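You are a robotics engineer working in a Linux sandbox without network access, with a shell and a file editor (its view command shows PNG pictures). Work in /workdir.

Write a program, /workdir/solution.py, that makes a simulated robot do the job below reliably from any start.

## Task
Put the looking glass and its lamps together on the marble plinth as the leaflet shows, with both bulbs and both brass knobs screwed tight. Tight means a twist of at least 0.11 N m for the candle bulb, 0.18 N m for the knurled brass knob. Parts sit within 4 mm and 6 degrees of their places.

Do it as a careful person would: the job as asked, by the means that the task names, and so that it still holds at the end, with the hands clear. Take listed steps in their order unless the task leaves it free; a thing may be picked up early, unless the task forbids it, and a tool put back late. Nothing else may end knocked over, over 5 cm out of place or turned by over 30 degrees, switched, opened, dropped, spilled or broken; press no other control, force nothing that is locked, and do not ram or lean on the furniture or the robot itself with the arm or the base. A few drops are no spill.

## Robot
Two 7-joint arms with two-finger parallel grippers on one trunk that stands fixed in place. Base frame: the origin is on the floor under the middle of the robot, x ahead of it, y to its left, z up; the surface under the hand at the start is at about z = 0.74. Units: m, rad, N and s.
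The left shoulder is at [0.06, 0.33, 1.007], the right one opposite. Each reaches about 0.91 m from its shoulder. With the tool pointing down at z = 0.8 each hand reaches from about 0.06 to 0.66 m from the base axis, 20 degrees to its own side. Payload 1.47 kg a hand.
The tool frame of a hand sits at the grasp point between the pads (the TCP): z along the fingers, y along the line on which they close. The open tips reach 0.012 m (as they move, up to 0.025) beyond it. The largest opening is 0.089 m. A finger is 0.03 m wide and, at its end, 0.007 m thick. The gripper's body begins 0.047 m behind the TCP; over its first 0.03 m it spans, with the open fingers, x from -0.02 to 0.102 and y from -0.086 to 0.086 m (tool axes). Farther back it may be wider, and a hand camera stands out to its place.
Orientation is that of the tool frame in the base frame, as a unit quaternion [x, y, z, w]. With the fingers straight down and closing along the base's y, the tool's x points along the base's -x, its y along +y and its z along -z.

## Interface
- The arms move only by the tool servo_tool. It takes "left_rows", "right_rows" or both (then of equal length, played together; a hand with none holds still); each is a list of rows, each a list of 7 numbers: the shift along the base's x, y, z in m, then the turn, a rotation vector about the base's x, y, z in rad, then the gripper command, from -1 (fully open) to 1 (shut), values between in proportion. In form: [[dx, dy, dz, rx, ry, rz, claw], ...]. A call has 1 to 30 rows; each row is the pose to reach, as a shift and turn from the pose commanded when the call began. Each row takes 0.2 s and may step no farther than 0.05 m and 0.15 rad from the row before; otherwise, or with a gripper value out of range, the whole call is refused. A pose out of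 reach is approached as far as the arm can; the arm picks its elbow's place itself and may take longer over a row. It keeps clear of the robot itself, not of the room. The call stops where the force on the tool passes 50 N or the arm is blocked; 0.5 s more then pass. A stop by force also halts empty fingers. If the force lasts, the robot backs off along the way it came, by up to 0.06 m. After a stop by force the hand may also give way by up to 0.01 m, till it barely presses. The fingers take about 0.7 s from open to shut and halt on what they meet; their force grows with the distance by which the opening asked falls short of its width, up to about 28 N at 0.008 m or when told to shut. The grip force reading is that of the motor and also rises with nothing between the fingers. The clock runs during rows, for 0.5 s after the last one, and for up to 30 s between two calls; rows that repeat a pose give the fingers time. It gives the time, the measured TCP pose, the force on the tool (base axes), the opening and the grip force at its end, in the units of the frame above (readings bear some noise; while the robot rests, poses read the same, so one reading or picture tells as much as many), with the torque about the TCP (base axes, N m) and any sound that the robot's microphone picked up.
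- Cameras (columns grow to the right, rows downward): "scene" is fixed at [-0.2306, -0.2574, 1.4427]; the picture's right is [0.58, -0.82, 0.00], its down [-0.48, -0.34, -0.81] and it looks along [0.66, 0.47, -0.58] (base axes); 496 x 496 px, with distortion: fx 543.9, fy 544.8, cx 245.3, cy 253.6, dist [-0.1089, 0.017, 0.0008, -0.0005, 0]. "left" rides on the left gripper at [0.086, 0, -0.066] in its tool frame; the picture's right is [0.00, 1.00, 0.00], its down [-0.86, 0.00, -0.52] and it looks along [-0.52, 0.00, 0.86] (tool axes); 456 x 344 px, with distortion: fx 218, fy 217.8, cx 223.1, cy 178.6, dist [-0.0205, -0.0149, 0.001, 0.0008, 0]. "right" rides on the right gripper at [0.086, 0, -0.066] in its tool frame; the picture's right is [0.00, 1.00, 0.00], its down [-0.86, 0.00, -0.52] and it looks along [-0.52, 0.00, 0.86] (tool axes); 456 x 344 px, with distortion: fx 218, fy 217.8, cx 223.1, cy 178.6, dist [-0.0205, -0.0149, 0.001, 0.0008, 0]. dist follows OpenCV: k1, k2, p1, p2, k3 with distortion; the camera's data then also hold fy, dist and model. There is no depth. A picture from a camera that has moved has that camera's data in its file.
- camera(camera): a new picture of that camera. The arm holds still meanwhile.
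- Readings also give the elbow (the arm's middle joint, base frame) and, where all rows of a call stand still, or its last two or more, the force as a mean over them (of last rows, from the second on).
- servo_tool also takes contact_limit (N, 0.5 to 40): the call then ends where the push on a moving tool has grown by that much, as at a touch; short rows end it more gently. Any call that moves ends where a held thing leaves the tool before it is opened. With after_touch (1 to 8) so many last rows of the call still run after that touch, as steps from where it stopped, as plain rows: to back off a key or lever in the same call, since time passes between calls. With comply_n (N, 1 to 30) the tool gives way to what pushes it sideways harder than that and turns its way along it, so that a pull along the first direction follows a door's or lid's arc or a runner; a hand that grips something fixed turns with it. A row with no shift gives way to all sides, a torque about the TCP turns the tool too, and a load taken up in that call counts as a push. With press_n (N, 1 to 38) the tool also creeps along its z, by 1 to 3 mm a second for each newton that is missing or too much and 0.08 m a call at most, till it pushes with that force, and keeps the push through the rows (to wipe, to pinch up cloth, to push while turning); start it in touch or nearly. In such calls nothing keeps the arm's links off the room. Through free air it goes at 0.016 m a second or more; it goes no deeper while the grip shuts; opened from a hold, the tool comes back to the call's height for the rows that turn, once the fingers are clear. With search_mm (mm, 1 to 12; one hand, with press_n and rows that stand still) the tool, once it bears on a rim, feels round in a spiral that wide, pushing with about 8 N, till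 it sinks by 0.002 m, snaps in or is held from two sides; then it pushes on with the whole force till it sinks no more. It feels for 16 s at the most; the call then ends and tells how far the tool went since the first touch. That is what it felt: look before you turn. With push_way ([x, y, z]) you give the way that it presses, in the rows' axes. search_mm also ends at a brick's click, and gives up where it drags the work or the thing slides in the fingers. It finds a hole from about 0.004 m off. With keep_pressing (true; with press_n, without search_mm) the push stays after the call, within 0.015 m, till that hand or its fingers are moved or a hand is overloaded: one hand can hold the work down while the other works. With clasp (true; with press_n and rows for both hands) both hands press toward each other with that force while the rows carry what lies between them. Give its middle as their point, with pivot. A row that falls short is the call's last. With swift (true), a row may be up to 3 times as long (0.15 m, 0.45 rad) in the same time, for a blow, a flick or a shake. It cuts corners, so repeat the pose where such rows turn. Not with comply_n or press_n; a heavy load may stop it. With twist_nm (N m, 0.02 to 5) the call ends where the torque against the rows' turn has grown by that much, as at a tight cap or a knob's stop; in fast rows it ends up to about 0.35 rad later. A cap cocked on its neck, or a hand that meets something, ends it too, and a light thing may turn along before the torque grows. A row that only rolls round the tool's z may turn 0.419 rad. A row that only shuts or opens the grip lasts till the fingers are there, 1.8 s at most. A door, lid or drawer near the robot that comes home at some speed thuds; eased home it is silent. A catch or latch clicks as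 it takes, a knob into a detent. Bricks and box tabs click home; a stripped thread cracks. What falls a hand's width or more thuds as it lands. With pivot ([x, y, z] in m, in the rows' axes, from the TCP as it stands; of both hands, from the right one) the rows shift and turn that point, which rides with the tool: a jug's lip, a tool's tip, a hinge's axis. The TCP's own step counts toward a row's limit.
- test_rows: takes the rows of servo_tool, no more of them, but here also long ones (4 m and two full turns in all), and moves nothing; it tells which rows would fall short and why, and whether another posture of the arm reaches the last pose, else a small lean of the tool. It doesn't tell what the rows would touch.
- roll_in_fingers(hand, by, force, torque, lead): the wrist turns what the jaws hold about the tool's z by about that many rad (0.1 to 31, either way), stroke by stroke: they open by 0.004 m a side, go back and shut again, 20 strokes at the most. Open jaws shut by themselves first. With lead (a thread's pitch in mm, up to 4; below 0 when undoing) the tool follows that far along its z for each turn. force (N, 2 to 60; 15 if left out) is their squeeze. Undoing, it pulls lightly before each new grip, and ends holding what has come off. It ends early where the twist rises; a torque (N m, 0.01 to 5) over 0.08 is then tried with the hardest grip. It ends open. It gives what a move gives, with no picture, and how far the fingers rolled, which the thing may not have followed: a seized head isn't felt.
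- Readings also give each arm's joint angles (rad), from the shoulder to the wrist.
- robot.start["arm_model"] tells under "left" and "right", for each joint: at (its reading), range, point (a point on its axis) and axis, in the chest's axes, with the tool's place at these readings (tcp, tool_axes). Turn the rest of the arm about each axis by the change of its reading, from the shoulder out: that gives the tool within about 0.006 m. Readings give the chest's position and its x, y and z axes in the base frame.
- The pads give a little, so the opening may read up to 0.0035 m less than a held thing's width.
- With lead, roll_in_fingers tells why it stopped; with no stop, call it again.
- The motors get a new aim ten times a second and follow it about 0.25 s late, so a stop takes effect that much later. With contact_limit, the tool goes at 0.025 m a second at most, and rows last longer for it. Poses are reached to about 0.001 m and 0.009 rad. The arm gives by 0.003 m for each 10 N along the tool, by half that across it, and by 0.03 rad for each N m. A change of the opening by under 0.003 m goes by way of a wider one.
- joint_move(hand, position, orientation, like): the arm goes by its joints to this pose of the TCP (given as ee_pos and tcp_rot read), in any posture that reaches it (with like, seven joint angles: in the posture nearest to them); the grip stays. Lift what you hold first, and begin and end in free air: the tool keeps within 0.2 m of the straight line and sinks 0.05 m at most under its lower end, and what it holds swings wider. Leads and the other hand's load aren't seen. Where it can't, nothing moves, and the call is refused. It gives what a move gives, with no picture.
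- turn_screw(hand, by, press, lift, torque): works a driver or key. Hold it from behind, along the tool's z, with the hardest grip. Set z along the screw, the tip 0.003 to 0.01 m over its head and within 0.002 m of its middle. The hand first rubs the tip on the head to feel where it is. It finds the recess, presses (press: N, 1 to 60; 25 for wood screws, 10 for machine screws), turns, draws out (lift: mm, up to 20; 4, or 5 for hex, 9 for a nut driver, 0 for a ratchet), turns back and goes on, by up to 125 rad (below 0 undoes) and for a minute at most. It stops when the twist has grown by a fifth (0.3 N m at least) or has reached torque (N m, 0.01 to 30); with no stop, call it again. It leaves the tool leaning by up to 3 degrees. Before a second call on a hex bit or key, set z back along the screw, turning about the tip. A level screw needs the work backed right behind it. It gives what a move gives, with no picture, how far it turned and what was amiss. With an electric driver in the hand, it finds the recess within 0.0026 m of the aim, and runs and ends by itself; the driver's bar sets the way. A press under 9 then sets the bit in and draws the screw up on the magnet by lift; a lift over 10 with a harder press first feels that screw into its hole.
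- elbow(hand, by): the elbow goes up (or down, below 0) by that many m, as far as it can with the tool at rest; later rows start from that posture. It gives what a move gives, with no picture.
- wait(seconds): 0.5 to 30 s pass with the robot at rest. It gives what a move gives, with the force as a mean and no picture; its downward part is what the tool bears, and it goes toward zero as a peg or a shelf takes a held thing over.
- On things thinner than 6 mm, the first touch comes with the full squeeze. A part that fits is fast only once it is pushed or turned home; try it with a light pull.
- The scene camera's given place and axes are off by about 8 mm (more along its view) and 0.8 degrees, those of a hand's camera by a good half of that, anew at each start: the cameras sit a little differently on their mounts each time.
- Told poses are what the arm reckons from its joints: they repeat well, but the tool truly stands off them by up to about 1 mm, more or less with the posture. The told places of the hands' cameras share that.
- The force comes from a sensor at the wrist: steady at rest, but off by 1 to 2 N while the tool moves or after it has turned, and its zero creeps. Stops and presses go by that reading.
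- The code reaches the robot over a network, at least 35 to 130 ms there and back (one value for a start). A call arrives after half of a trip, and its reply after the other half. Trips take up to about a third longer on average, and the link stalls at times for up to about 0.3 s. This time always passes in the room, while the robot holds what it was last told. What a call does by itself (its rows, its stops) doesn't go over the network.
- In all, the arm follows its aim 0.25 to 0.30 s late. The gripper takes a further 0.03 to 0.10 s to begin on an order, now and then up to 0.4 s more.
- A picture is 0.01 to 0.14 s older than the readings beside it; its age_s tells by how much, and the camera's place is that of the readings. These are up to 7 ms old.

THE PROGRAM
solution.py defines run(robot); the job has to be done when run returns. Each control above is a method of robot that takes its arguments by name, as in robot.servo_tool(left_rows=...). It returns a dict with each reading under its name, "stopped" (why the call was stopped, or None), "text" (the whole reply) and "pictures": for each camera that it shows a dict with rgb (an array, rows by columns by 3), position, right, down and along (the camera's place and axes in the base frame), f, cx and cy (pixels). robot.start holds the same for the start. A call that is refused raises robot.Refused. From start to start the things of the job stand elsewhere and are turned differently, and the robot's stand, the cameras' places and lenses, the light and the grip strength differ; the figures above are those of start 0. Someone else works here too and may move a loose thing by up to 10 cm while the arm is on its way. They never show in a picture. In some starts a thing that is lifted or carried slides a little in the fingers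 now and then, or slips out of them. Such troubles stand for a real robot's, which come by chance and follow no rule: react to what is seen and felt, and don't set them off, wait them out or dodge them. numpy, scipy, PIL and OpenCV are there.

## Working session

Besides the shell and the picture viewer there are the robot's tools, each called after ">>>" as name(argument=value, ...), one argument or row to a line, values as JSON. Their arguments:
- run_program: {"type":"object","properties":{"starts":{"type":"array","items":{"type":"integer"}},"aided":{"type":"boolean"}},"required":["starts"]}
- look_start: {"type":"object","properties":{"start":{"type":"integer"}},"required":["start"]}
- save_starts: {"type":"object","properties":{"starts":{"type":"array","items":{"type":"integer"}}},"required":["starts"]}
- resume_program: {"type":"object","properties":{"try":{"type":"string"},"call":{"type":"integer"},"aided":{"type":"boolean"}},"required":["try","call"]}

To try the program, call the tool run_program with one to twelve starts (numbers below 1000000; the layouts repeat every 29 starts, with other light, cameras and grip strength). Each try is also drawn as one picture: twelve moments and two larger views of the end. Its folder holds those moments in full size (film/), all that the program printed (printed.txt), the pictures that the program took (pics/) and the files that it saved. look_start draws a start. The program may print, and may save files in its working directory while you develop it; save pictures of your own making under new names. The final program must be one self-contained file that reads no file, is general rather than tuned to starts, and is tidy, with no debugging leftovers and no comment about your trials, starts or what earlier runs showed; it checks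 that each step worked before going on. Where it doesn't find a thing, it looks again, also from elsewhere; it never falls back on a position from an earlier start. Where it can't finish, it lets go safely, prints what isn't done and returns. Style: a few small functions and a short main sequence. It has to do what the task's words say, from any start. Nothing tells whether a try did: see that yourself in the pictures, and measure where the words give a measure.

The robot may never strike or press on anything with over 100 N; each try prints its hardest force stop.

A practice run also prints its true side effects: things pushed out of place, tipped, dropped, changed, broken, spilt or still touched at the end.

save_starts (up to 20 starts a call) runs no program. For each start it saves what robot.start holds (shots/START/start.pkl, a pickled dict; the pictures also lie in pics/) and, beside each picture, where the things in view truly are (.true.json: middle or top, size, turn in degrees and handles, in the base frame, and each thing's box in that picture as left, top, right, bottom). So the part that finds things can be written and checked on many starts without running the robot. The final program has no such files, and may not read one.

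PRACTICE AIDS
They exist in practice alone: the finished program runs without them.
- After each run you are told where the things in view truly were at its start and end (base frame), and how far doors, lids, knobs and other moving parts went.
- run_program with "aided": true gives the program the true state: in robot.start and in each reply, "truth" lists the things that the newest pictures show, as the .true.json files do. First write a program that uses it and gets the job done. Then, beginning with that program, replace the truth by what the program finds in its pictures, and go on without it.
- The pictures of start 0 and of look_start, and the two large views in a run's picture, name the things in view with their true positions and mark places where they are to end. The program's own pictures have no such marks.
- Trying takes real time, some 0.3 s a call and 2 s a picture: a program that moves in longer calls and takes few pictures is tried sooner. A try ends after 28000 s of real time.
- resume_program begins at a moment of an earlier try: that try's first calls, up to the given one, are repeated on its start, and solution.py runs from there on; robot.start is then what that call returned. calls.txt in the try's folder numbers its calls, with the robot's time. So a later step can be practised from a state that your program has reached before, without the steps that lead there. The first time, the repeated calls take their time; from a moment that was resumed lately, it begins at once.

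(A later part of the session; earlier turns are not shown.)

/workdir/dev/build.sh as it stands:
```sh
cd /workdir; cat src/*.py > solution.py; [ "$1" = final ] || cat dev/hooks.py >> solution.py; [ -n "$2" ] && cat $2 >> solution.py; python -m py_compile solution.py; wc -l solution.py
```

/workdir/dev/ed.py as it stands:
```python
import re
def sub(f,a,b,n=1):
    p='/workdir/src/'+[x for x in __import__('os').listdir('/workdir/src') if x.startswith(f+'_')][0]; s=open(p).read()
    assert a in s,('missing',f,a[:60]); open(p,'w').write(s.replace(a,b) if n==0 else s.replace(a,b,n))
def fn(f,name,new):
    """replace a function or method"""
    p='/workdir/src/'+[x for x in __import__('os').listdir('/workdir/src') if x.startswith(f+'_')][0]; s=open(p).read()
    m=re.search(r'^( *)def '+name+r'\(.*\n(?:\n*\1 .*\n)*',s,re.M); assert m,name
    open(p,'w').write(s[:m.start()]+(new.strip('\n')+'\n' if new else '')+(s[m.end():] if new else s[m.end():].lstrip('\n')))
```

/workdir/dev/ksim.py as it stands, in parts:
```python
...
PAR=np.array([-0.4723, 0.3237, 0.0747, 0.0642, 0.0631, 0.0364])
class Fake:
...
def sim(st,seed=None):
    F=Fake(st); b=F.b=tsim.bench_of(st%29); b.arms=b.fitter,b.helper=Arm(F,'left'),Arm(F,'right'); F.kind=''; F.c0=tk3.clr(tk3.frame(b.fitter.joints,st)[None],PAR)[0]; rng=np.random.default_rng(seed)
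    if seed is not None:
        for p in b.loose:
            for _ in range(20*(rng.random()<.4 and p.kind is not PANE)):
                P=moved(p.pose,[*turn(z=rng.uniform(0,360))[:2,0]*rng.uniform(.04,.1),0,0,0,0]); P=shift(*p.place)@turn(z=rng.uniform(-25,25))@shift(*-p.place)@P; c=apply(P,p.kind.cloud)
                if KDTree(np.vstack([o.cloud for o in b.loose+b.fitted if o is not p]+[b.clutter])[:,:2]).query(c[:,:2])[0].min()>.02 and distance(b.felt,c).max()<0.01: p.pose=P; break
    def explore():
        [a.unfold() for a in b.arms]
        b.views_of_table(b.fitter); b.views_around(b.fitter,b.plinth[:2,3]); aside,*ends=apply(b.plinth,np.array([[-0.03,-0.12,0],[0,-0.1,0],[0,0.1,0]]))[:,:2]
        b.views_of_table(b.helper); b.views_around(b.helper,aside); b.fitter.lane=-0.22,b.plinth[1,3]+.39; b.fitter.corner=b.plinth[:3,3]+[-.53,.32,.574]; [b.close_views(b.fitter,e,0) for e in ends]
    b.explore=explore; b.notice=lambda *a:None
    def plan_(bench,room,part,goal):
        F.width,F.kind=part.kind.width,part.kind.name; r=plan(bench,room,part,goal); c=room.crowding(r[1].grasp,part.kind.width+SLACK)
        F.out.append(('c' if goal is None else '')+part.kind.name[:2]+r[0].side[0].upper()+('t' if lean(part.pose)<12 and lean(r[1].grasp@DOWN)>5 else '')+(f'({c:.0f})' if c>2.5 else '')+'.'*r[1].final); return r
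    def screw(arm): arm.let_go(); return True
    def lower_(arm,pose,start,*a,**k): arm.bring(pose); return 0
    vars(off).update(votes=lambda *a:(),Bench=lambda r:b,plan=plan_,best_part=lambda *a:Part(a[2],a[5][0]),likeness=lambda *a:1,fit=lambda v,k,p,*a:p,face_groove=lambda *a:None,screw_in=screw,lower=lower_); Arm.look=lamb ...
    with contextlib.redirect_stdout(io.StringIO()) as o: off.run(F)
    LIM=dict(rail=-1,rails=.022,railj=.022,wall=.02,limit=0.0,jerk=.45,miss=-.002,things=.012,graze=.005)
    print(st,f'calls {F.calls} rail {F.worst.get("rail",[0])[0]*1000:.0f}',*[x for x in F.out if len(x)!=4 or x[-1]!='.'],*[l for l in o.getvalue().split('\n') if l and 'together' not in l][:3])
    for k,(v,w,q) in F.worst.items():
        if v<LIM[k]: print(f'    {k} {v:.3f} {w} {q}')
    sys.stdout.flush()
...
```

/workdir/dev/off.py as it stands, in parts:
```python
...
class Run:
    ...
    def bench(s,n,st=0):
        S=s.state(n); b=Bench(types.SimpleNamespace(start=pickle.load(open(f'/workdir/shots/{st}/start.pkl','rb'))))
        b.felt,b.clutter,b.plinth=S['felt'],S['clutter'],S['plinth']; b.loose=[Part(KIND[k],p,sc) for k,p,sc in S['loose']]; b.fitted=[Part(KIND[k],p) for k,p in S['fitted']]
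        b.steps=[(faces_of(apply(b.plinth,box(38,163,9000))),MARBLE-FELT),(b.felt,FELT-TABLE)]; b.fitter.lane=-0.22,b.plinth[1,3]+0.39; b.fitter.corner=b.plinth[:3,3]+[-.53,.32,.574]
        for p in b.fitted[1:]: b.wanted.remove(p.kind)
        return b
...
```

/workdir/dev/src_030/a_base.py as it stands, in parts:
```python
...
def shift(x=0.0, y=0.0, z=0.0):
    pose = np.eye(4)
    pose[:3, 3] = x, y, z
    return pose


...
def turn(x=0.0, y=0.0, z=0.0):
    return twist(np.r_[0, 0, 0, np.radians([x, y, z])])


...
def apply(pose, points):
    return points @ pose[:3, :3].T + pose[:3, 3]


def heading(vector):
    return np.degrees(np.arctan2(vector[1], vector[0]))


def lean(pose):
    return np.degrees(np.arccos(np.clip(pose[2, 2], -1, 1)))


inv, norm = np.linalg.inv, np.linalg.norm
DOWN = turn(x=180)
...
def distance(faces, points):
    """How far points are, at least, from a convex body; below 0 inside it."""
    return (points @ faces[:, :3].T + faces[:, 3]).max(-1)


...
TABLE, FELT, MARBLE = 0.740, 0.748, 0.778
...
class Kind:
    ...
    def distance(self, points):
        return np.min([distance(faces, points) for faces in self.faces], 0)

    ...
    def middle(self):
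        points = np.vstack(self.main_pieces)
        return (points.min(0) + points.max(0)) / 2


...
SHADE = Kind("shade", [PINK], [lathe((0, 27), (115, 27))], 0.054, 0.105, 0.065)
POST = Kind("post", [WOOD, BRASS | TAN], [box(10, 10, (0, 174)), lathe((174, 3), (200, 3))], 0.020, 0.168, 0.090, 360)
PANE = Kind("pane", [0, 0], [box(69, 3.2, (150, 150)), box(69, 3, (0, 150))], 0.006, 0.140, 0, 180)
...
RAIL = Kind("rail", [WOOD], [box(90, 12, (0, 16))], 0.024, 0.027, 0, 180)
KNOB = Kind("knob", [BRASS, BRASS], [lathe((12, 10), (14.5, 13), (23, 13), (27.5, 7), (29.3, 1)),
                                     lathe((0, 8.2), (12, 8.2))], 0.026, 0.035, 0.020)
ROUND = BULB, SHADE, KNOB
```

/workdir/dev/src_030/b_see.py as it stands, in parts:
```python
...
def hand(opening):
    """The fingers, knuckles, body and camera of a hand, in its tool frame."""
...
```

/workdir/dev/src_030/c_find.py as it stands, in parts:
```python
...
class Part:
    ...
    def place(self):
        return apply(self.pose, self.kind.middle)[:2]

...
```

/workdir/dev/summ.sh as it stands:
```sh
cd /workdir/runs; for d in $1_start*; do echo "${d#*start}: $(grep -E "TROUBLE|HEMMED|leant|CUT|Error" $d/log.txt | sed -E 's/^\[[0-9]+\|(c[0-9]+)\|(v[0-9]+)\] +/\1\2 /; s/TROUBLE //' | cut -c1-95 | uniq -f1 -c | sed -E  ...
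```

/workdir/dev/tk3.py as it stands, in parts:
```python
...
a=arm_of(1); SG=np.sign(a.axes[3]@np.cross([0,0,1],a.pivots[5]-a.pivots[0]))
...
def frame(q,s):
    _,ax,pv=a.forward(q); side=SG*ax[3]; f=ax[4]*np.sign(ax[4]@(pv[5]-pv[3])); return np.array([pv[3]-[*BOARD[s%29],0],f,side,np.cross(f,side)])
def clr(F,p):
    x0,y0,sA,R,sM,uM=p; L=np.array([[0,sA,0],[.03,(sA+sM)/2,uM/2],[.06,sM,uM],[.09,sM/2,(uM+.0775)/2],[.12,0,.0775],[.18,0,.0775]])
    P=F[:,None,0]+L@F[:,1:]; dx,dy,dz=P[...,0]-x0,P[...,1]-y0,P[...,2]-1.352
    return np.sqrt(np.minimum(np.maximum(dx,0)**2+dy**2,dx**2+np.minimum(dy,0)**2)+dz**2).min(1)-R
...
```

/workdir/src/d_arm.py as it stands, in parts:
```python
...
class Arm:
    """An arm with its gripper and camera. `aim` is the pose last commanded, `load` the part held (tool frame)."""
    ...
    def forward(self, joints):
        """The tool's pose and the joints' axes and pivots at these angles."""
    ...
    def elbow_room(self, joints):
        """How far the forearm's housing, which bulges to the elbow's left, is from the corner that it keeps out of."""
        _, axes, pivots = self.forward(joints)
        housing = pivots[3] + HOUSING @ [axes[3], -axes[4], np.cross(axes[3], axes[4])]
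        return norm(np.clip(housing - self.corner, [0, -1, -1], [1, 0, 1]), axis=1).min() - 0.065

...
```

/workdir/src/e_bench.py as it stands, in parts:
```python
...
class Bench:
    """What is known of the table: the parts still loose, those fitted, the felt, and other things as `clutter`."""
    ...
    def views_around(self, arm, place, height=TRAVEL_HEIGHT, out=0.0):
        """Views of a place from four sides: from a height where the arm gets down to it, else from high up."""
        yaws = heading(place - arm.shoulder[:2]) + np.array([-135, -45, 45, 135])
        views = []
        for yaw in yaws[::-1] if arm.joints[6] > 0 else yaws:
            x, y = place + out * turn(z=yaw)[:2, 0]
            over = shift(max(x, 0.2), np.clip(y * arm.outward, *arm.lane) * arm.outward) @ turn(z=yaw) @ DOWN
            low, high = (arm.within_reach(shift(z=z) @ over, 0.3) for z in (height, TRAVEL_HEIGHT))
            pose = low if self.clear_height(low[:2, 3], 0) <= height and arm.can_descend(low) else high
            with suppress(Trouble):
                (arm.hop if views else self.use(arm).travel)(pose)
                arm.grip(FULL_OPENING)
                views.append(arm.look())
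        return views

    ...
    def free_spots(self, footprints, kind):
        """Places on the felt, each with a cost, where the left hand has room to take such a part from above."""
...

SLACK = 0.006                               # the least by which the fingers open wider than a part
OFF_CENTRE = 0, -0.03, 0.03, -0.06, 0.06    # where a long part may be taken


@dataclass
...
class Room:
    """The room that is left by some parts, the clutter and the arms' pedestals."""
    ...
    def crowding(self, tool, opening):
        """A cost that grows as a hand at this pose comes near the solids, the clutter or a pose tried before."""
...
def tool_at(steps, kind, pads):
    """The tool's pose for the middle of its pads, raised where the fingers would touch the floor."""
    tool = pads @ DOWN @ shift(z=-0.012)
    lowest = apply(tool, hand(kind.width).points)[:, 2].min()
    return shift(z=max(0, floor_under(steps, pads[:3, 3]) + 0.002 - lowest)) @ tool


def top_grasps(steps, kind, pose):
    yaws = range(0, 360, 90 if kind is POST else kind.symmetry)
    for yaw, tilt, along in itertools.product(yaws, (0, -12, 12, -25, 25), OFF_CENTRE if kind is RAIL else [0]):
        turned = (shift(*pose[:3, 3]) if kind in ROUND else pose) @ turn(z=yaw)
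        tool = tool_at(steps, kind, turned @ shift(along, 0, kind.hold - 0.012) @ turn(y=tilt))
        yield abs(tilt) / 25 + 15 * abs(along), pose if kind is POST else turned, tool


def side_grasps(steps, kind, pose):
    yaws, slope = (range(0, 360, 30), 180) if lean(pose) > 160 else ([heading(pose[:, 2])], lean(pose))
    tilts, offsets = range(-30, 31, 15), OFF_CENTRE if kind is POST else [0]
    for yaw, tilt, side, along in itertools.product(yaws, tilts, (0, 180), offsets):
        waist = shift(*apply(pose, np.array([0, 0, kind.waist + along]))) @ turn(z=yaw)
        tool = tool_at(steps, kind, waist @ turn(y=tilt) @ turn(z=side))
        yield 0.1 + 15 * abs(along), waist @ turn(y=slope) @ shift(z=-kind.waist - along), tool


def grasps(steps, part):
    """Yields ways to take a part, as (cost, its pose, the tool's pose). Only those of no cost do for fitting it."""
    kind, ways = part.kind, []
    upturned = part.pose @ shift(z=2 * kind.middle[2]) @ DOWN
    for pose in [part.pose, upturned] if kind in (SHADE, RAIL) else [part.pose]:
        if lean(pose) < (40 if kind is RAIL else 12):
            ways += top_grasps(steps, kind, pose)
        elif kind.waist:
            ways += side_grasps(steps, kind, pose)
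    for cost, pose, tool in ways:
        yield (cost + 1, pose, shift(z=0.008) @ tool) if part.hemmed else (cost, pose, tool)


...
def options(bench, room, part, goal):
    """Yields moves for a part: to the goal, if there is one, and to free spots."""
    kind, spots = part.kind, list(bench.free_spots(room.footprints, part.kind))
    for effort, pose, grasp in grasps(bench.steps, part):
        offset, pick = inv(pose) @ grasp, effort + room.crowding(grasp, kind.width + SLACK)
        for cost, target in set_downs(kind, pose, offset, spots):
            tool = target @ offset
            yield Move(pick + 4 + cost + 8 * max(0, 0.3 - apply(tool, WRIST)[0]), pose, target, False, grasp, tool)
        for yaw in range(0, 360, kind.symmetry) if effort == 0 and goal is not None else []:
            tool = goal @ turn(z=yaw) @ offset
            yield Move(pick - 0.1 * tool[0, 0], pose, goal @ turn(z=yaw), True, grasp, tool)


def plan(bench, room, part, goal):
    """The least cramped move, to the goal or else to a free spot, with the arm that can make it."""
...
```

View /workdir/v/a.jpg

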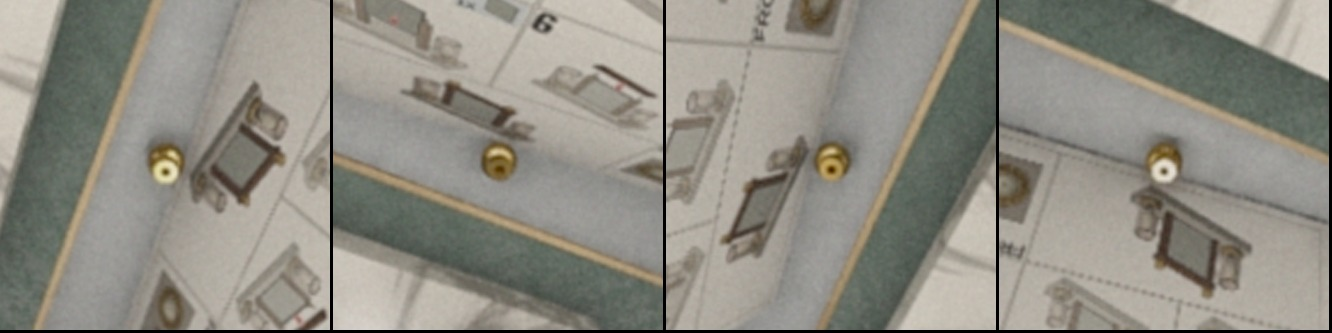

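```bash
cd /workdir/dev && export OMP_NUM_THREADS=1 && python - <<'E'
from ed import *
sub('e','''SLACK = 0.006                               # the least by which the fingers open wider than a part
OFF_CENTRE = 0, -0.03, 0.03, -0.06, 0.06    # where a long part may be taken
''','''SLACK = 0.006       # the least by which the fingers open wider than a part
# How far off its middle a part may be taken, if it is long or if it is narrower than the fingers.
OFF_CENTRE = {POST: (0, -0.03, 0.03, -0.06, 0.06), RAIL: (0, -0.03, 0.03, -0.06, 0.06), KNOB: (0, -0.007, 0.007)}
''')
fn('e','top_grasps','''
def top_grasps(steps, kind, pose, rise):
    yaws, offsets = range(0, 360, 90 if kind is POST else kind.symmetry), OFF_CENTRE.get(kind, [0])
    for yaw, tilt, along in itertools.product(yaws, (0, -12, 12, -25, 25), [0] if kind is POST else offsets):
        turned = (shift(*pose[:3, 3]) if kind in ROUND else pose) @ turn(z=yaw)
        tool = tool_at(steps, kind, turned @ shift(along, 0, kind.hold - 0.012 + rise) @ turn(y=tilt))
        yield abs(tilt) / 25 + 15 * abs(along) + rise, pose if kind is POST else turned, tool
''')
fn('e','side_grasps','''
def side_grasps(steps, kind, pose):
    yaws, slope = (range(0, 360, 30), 180) if lean(pose) > 160 else ([heading(pose[:, 2])], lean(pose))
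    lengthwise = turn(y=slope if slope < 180 else 90)[:3, 2]
    for yaw, tilt, side, along in itertools.product(yaws, range(-30, 31, 15), (0, 180), OFF_CENTRE.get(kind, [0])):
        waist = shift(*apply(pose, np.array([0, 0, kind.waist]))) @ turn(z=yaw)
        tool = tool_at(steps, kind, waist @ shift(*lengthwise * along) @ turn(y=tilt) @ turn(z=side))
        yield 0.1 + 15 * abs(along), waist @ turn(y=slope) @ shift(z=-kind.waist), tool
''')
fn('e','grasps','''
def grasps(steps, part):
    """Yields ways to take a part, as (cost, its pose, the tool's pose). Only those of no cost do for fitting it."""
    kind = part.kind
    upturned = part.pose @ shift(z=2 * kind.middle[2]) @ DOWN
    for pose in [part.pose, upturned] if kind in (SHADE, RAIL) else [part.pose]:
        if lean(pose) < (40 if kind is RAIL else 12):
            yield from top_grasps(steps, kind, pose, 0.008 if part.hemmed else 0)
        elif kind.waist:
            yield from side_grasps(steps, kind, pose)
''')
E
sh build.sh; cat > tk5.py <<'E'
from off import *
import time
for r,st,n,pl,hem in [(30,112,108,[.656,.08],0),(26,96,65,[.537,.088],0),(30,90,148,[.503,-.11],1),(26,97,142,[.55,-.07],0)]:
    R=Run(r,st); b=R.bench(n,st%29)
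    part=min((p for p in b.loose if p.kind is KNOB),key=lambda p:norm(p.place-pl)); part.hemmed=hem
    room=Room(b,[p for p in b.parts if p is not part])
    for k in range(3):
        t=time.time(); arm,w=plan(b,room,part,None); b.shunned.append(w.grasp)
        print(st,arm.side,f'cost {w.cost:.1f} yaw {heading(w.grasp[:,0]):.0f} z',w.grasp[:3,2].round(2),'head in tool',(1000*apply(inv(w.grasp)@w.pose,np.array([0,0,.019]))).round(),f'-> lean {lean(w.target):.0f} slant {lean(w.release@DOWN):.0f} lowest finger {1000*(apply(w.release,hand(.026).pieces[0])[:,2].min()-FELT):.0f}  {time.time()-t:.0f}s')
E
python tk5.py
```

```text
1312 solution.py
112 left cost 18.2 yaw 0 z [ 0.26 -0.   -0.97] head in tool [-2.  0. 20.] -> lean 180 slant 15 lowest finger 2  5s
112 left cost 20.6 yaw 180 z [ 0.26  0.   -0.97] head in tool [ 2. -0. 20.] -> lean 180 slant 15 lowest finger 2  4s
112 left cost 20.7 yaw 0 z [ 0. -0. -1.] head in tool [ 7. -0. 16.] -> lean 180 slant 0 lowest finger 2  4s
96 right cost 14.4 yaw -15 z [-0.2   0.05 -0.98] head in tool [-6. -0. 17.] -> lean 0 slant 12 lowest finger 7  4s
96 right cost 15.5 yaw 0 z [-0.21 -0.   -0.98] head in tool [-6. -0. 17.] -> lean 0 slant 12 lowest finger 7  3s
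96 right cost 16.4 yaw 15 z [-0.2  -0.05 -0.98] head in tool [-6. -0. 17.] -> lean 0 slant 12 lowest finger 7  2s
90 left cost 6.1 yaw 0 z [ 0. -0. -1.] head in tool [-7.  0. 24.] -> lean 0 slant 0 lowest finger 18  7s
90 left cost 6.1 yaw 180 z [ 0.  0. -1.] head in tool [ 7.  0. 24.] -> lean 0 slant 0 lowest finger 18  4s
90 left cost 6.5 yaw -135 z [-0.  0. -1.] head in tool [-0.  0. 24.] -> lean 0 slant 0 lowest finger 18  5s
97 right cost 12.3 yaw -120 z [ 0.25  0.43 -0.87] head in tool [-1.  0. 24.] -> lean 92 slant 58 lowest finger 1  10s
97 right cost 13.6 yaw -90 z [-0.    0.5  -0.87] head in tool [-1. -0. 24.] -> lean 92 slant 58 lowest finger 1  3s
97 right cost 14.8 yaw -60 z [-0.25  0.43 -0.87] head in tool [ 5. -0. 21.] -> lean 92 slant 58 lowest finger -6  4s
```

```bash
cd /workdir/dev && export OMP_NUM_THREADS=1 && python - <<'E'
from ed import *
sub('e','''        offset, pick = inv(pose) @ grasp, effort + room.crowding(grasp, kind.width + SLACK)
''','''        offset, tip_room = inv(pose) @ grasp, room.obstacles.query(apply(grasp, np.array([0, 0, 0.025])))[0]
        pick = effort + room.crowding(grasp, kind.width + SLACK) + 3 * np.exp(-tip_room / 0.015)
''')
E
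sh build.sh; python tk5.py; python - <<'E'
from ksim import *
F=Fake(1); a=Arm(F,'left'); a.corner=np.array([.515-.53,.118+.32,1.352])
for q in ([ 0.8,-0.87,0.08,2.45,0.08,1.56,0],[ 0.6,-0.87,0.08,2.45,0.08,1.56,0],[ 0.8,-0.6,0.08,2.45,0.08,1.56,0],[ 0.8,-0.4,0.08,2.45,0.08,1.56,0],[ 0.3,-0.6,0.08,2.45,0.08,1.56,0]):
    q=np.array(q); print(a.elbow_room(q).round(3), tk3.clr(tk3.frame(q,1)[None],PAR)[0].round(3), a.forward(q)[2][3].round(3))
E
grep -n "def clr" -A12 tk3.py
```

```text
1313 solution.py
112 left cost 18.5 yaw 0 z [ 0.26 -0.   -0.97] head in tool [-2.  0. 20.] -> lean 180 slant 15 lowest finger 2  5s
112 left cost 20.9 yaw 180 z [ 0.26  0.   -0.97] head in tool [ 2. -0. 20.] -> lean 180 slant 15 lowest finger 2  4s
112 left cost 20.9 yaw 0 z [ 0. -0. -1.] head in tool [ 7. -0. 16.] -> lean 180 slant 0 lowest finger 2  4s
96 right cost 14.6 yaw -15 z [-0.2   0.05 -0.98] head in tool [-6. -0. 17.] -> lean 0 slant 12 lowest finger 7  4s
96 right cost 15.7 yaw 0 z [-0.21 -0.   -0.98] head in tool [-6. -0. 17.] -> lean 0 slant 12 lowest finger 7  3s
96 right cost 16.6 yaw 15 z [-0.2  -0.05 -0.98] head in tool [-6. -0. 17.] -> lean 0 slant 12 lowest finger 7  2s
90 left cost 6.3 yaw 0 z [ 0. -0. -1.] head in tool [-7.  0. 24.] -> lean 0 slant 0 lowest finger 18  6s
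90 left cost 6.3 yaw 180 z [ 0.  0. -1.] head in tool [ 7.  0. 24.] -> lean 0 slant 0 lowest finger 18  3s
90 left cost 6.8 yaw -150 z [-0.  0. -1.] head in tool [ 7.  0. 24.] -> lean 0 slant 0 lowest finger 18  3s
97 right cost 12.4 yaw -120 z [ 0.25  0.43 -0.87] head in tool [ 5. -0. 21.] -> lean 92 slant 58 lowest finger -6  10s
97 right cost 13.7 yaw -90 z [-0.    0.5  -0.87] head in tool [-1. -0. 24.] -> lean 92 slant 58 lowest finger 1  4s
97 right cost 14.9 yaw -60 z [-0.25  0.43 -0.87] head in tool [ 5. -0. 21.] -> lean 92 slant 58 lowest finger -6  4s
0.016 0.004 [-0.076  0.463  1.236]
0.012 0.007 [-0.1    0.434  1.236]
0.018 0.02 [-0.028  0.415  1.278]
0.035 0.038 [0.011 0.374 1.297]
0.002 0.005 [-0.058  0.362  1.278]
7:def clr(F,p):
8-    x0,y0,sA,R,sM,uM=p; L=np.array([[0,sA,0],[.03,(sA+sM)/2,uM/2],[.06,sM,uM],[.09,sM/2,(uM+.0775)/2],[.12,0,.0775],[.18,0,.0775]])
9-    P=F[:,None,0]+L@F[:,1:]; dx,dy,dz=P[...,0]-x0,P[...,1]-y0,P[...,2]-1.352
10-    return np.sqrt(np.minimum(np.maximum(dx,0)**2+dy**2,dx**2+np.minimum(dy,0)**2)+dz**2).min(1)-R
11-if __name__=='__main__':
12-    free=[frame(arm_of(s).joints,s) for s in range(29)]; hit=[]
13-    for d in sorted(glob.glob('/workdir/runs/02[123]_start*')):
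14-        r,s=map(int,re.findall(r'(\d+)_start(\d+)',d)[0]); C={int(c) for c in re.findall(r'\|c(\d+)\|.*forearm leant',open(d+'/log.txt').read())}
15-        try: R=[x for x in raw(r,s) if x['h']=='left']
16-        except Exception as e: continue
17-        prev=arm_of(s).joints
18-        for x in R:
19-            if x['c'] in C:
```

```bash
cd /workdir/dev && export OMP_NUM_THREADS=1 && python - <<'E'
from ed import *
sub('e',' + 3 * np.exp(-tip_room / 0.015)',' + 40 * max(0, 0.05 - tip_room)')
sub('e','over = shift(max(x, 0.2),','over = shift(max(x, 0.23),')
E
sh build.sh; python tk5.py & python fz.py "[1]" 0.07 | grep -E "^[0-9]|^    |TT| [0-3][0-9] "; wait
```

```text
1313 solution.py
112 left cost 18.9 yaw 0 z [ 0.26 -0.   -0.97] head in tool [-2.  0. 20.] -> lean 180 slant 15 lowest finger 2  5s
112 left cost 21.0 yaw -0 z [-0. -0. -1.] head in tool [ 7. -0. 16.] -> lean 180 slant 0 lowest finger 2  5s
112 left cost 21.2 yaw 180 z [ 0.26  0.   -0.97] head in tool [ 2. -0. 20.] -> lean 180 slant 15 lowest finger 2  4s
96 right cost 14.9 yaw -15 z [-0.2   0.05 -0.98] head in tool [-6. -0. 17.] -> lean 0 slant 12 lowest finger 7  4s
96 right cost 16.0 yaw 0 z [-0.21 -0.   -0.98] head in tool [-6. -0. 17.] -> lean 0 slant 12 lowest finger 7  3s
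96 right cost 16.9 yaw 15 z [-0.2  -0.05 -0.98] head in tool [-6. -0. 17.] -> lean 0 slant 12 lowest finger 7  2s
90 left cost 6.6 yaw 0 z [ 0. -0. -1.] head in tool [-7.  0. 24.] -> lean 0 slant 0 lowest finger 18  7s
90 left cost 6.6 yaw 180 z [ 0.  0. -1.] head in tool [ 7.  0. 24.] -> lean 0 slant 0 lowest finger 18  4s
90 left cost 7.1 yaw -150 z [-0.  0. -1.] head in tool [ 7.  0. 24.] -> lean 0 slant 0 lowest finger 18  3s
97 right cost 12.3 yaw -120 z [ 0.25  0.43 -0.87] head in tool [ 5. -0. 21.] -> lean 92 slant 58 lowest finger -6  7s
97 right cost 13.7 yaw -90 z [-0.    0.5  -0.87] head in tool [-1. -0. 24.] -> lean 92 slant 58 lowest finger 1  3s
97 right cost 15.0 yaw -60 z [-0.25  0.43 -0.87] head in tool [ 5. -0. 21.] -> lean 92 slant 58 lowest finger -6  3s
1 [0.515 0.118]
-0.30 44 44 44 44 43 43 32 41 44 44 44 44 44 44 44 44 
-0.23 44 44 44 44 44 44 32 44 44 44 44 44 44 44 44 44 
```

```bash
cd /workdir/dev && export OMP_NUM_THREADS=1 && python - <<'E'
from off import *
R=Run(30,112); b=R.bench(108,25)
part=min((p for p in b.loose if p.kind is KNOB),key=lambda p:norm(p.place-[.656,.08])); room=Room(b,[p for p in b.parts if p is not part])
W=set()
for e,p,g in grasps(b.steps,part):
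    d=room.obstacles.query(apply(g,np.array([0,0,.025])))[0]; c=room.crowding(g,.032)
    L=apply(inv(g),room.clutter); S=apply(inv(g),room.solids); H=hand(.032)
    W.add((round(e+c+40*max(0,.05-d),2),f'yaw {heading(g[:,0]):.0f} zx {g[0,2]:.2f} tipx {1000*(apply(g,np.array([0,0,.025]))[0]-part.place[0]):.0f} crowd {c:.2f} d {d:.3f} clut',str([round(1000*distance(f,L).min()) for f in H.faces]),'sol',round(1000*H.distance(S).min())))
for w in sorted(W)[:12]: print(*w)
E
```

```text
4.29 yaw -0 zx 0.26 tipx -4 crowd 3.64 d 0.039 clut [10, 12, 20, 9, 2, 70, 10] sol 14
4.29 yaw 0 zx 0.26 tipx -4 crowd 3.64 d 0.039 clut [10, 12, 20, 9, 2, 70, 10] sol 14
4.79 yaw -0 zx 0.26 tipx 3 crowd 4.07 d 0.035 clut [5, 12, 14, 3, -4, 63, 10] sol 19
4.79 yaw 0 zx 0.26 tipx 3 crowd 4.07 d 0.035 clut [5, 12, 14, 3, -4, 63, 10] sol 19
5.65 yaw 30 zx 0.22 tipx 3 crowd 5.00 d 0.036 clut [6, 11, -7, 21, -8, 47, 12] sol 19
5.72 yaw 30 zx 0.22 tipx -3 crowd 5.00 d 0.037 clut [6, 18, -4, 28, -7, 50, 12] sol 16
5.86 yaw -0 zx 0.26 tipx 10 crowd 4.92 d 0.032 clut [0, 12, 7, -3, -9, 58, 10] sol 25
5.86 yaw 0 zx 0.26 tipx 10 crowd 4.92 d 0.032 clut [0, 12, 7, -3, -9, 58, 10] sol 25
6.05 yaw -30 zx 0.43 tipx 6 crowd 5.17 d 0.031 clut [12, 11, 29, -7, -3, 48, -5] sol 14
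6.08 yaw 180 zx 0.26 tipx -4 crowd 5.42 d 0.039 clut [12, 10, 9, 20, 2, 10, 58] sol 8
6.16 yaw -0 zx -0.00 tipx -7 crowd 5.61 d 0.041 clut [13, 12, 8, -4, -13, 56, 10] sol 54
6.16 yaw 0 zx 0.00 tipx -7 crowd 5.61 d 0.041 clut [13, 12, 8, -4, -13, 56, 10] sol 54
```

```bash
cd /workdir/dev && export OMP_NUM_THREADS=1 && python - <<'E'
from ed import *
sub('e','''        offset, tip_room = inv(pose) @ grasp, room.obstacles.query(apply(grasp, np.array([0, 0, 0.025])))[0]
        pick = effort + room.crowding(grasp, kind.width + SLACK) + 40 * max(0, 0.05 - tip_room)
''','''        offset, pick = inv(pose) @ grasp, effort + room.crowding(grasp, kind.width + SLACK)
''')
s=open('ksim.py').read()
s=s.replace("r=plan(bench,room,part,goal);","r=plan(bench,room,part,None if seed is not None and part.kind is not PANE and rng.random()<.4 else goal);")
s=s.replace("    b.explore=explore;","    if seed is not None: b.free_spots=lambda *a:[(c+rng.uniform(0,2),p) for c,p in Bench.free_spots(b,*a)]\n    b.explore=explore;")
s=s.replace("*[x for x in F.out if len(x)!=4 or x[-1]!='.']","*[x for x in F.out if (seed is None or '(' in x) and (len(x)!=4 or x[-1]!='.')]")
open('ksim.py','w').write(s)
E
sh build.sh
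python ksim.py "[3,0,1,10,13,14,17,18,28,25]" 100 > /tmp/k1 2>&1 & python ksim.py "[13,5,2,7,3,6,26,28,21,27]" 200 > /tmp/k2 2>&1; wait; cut -c1-200 /tmp/k1 /tmp/k2
```

```text
1312 solution.py
Still running in the background as job /tmp/bash_jobs.1000/92dbe008b2ac (pid 9488).
```

```bash
cut -c1-200 /tmp/k1 /tmp/k2
```

```text
3 calls 610 rail 34
0 calls 398 rail 59
1 calls 600 rail 25
10 calls 518 rail 34
13 calls 543 rail 30
14 calls 539 rail 35
17 calls 630 rail 61 raL(3).
18 calls 466 rail 35 raL(3).
28 calls 452 rail 43 raL(3).
25 calls 679 rail 25 knR(4)
13 calls 531 rail 30
5 calls 757 rail 41 buR(7)
2 calls 603 rail 14 raL(3).
    railj 0.014 assemble/locate/scan/views_around/hop/jump:pane [ 0.1  -0.48  0.42  1.95  0.34  1.59]
7 calls 616 rail 33 poL(3)
3 calls 527 rail 35
6 calls 539 rail 73 buR(3)
26 calls 554 rail 38 knL(3).
28 calls 465 rail 43
21 calls 548 rail 23 buL(3)
27 calls 543 rail 35
```

```bash
cd /workdir; for s in 129 115; do grep -E "lower|TROUBLE|approach" runs/030_start$s/log.txt | sed -E 's/^\[[^]]*\] +//; s/lower -> (-?[0-9.]+).*/\1/; s/approach +([a-z]+)@.*ERR (\[[^]]*\]).*/\n\1 \2/' | tr '\n' ' ' | sed -E 's/ ([a-z]+ \[)/\n\1/g; s/  +/ /g' | grep "does not go" | cut -c1-200; done
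```

```text
bulb [-0. 0.4 0. ] 16.8 16.2 18.7 20.0 14.8 20.3 12.3 17.5 20.2 20.2 20.5 20.5 20.5 20.5 17.2 12.4 12.4 TROUBLE the bulb does not go into its place 3.7 
shade [ 0.1 -0.5 0.5] 8.7 8.8 9.0 8.8 8.7 8.8 8.9 8.8 8.8 8.9 9.1 9.0 9.2 9.3 15.3 15.3 17.9 TROUBLE the shade does not go into its place 8.7 
post [ 0.7 -0. 0. ] 4.5 4.6 4.5 4.5 4.7 4.9 TROUBLE the post does not go into its place 4.6 
post [-0.5 0.2 0. ] 25.3 25.5 27.3 27.4 27.2 49.1 TROUBLE the post does not go into its place 27.5 
knob [-0.3 -0.1 0.7] 12.0 12.1 12.0 12.1 11.9 12.0 11.8 8.6 12.3 12.5 12.2 12.4 12.1 12.2 11.8 12.0 8.7 TROUBLE the knob does not go into its place 2.4 
```

```bash
cd /workdir && cp -r src dev/src_031; sh dev/build.sh; awk 'length>120' src/*.py
```

```text
1312 solution.py
```

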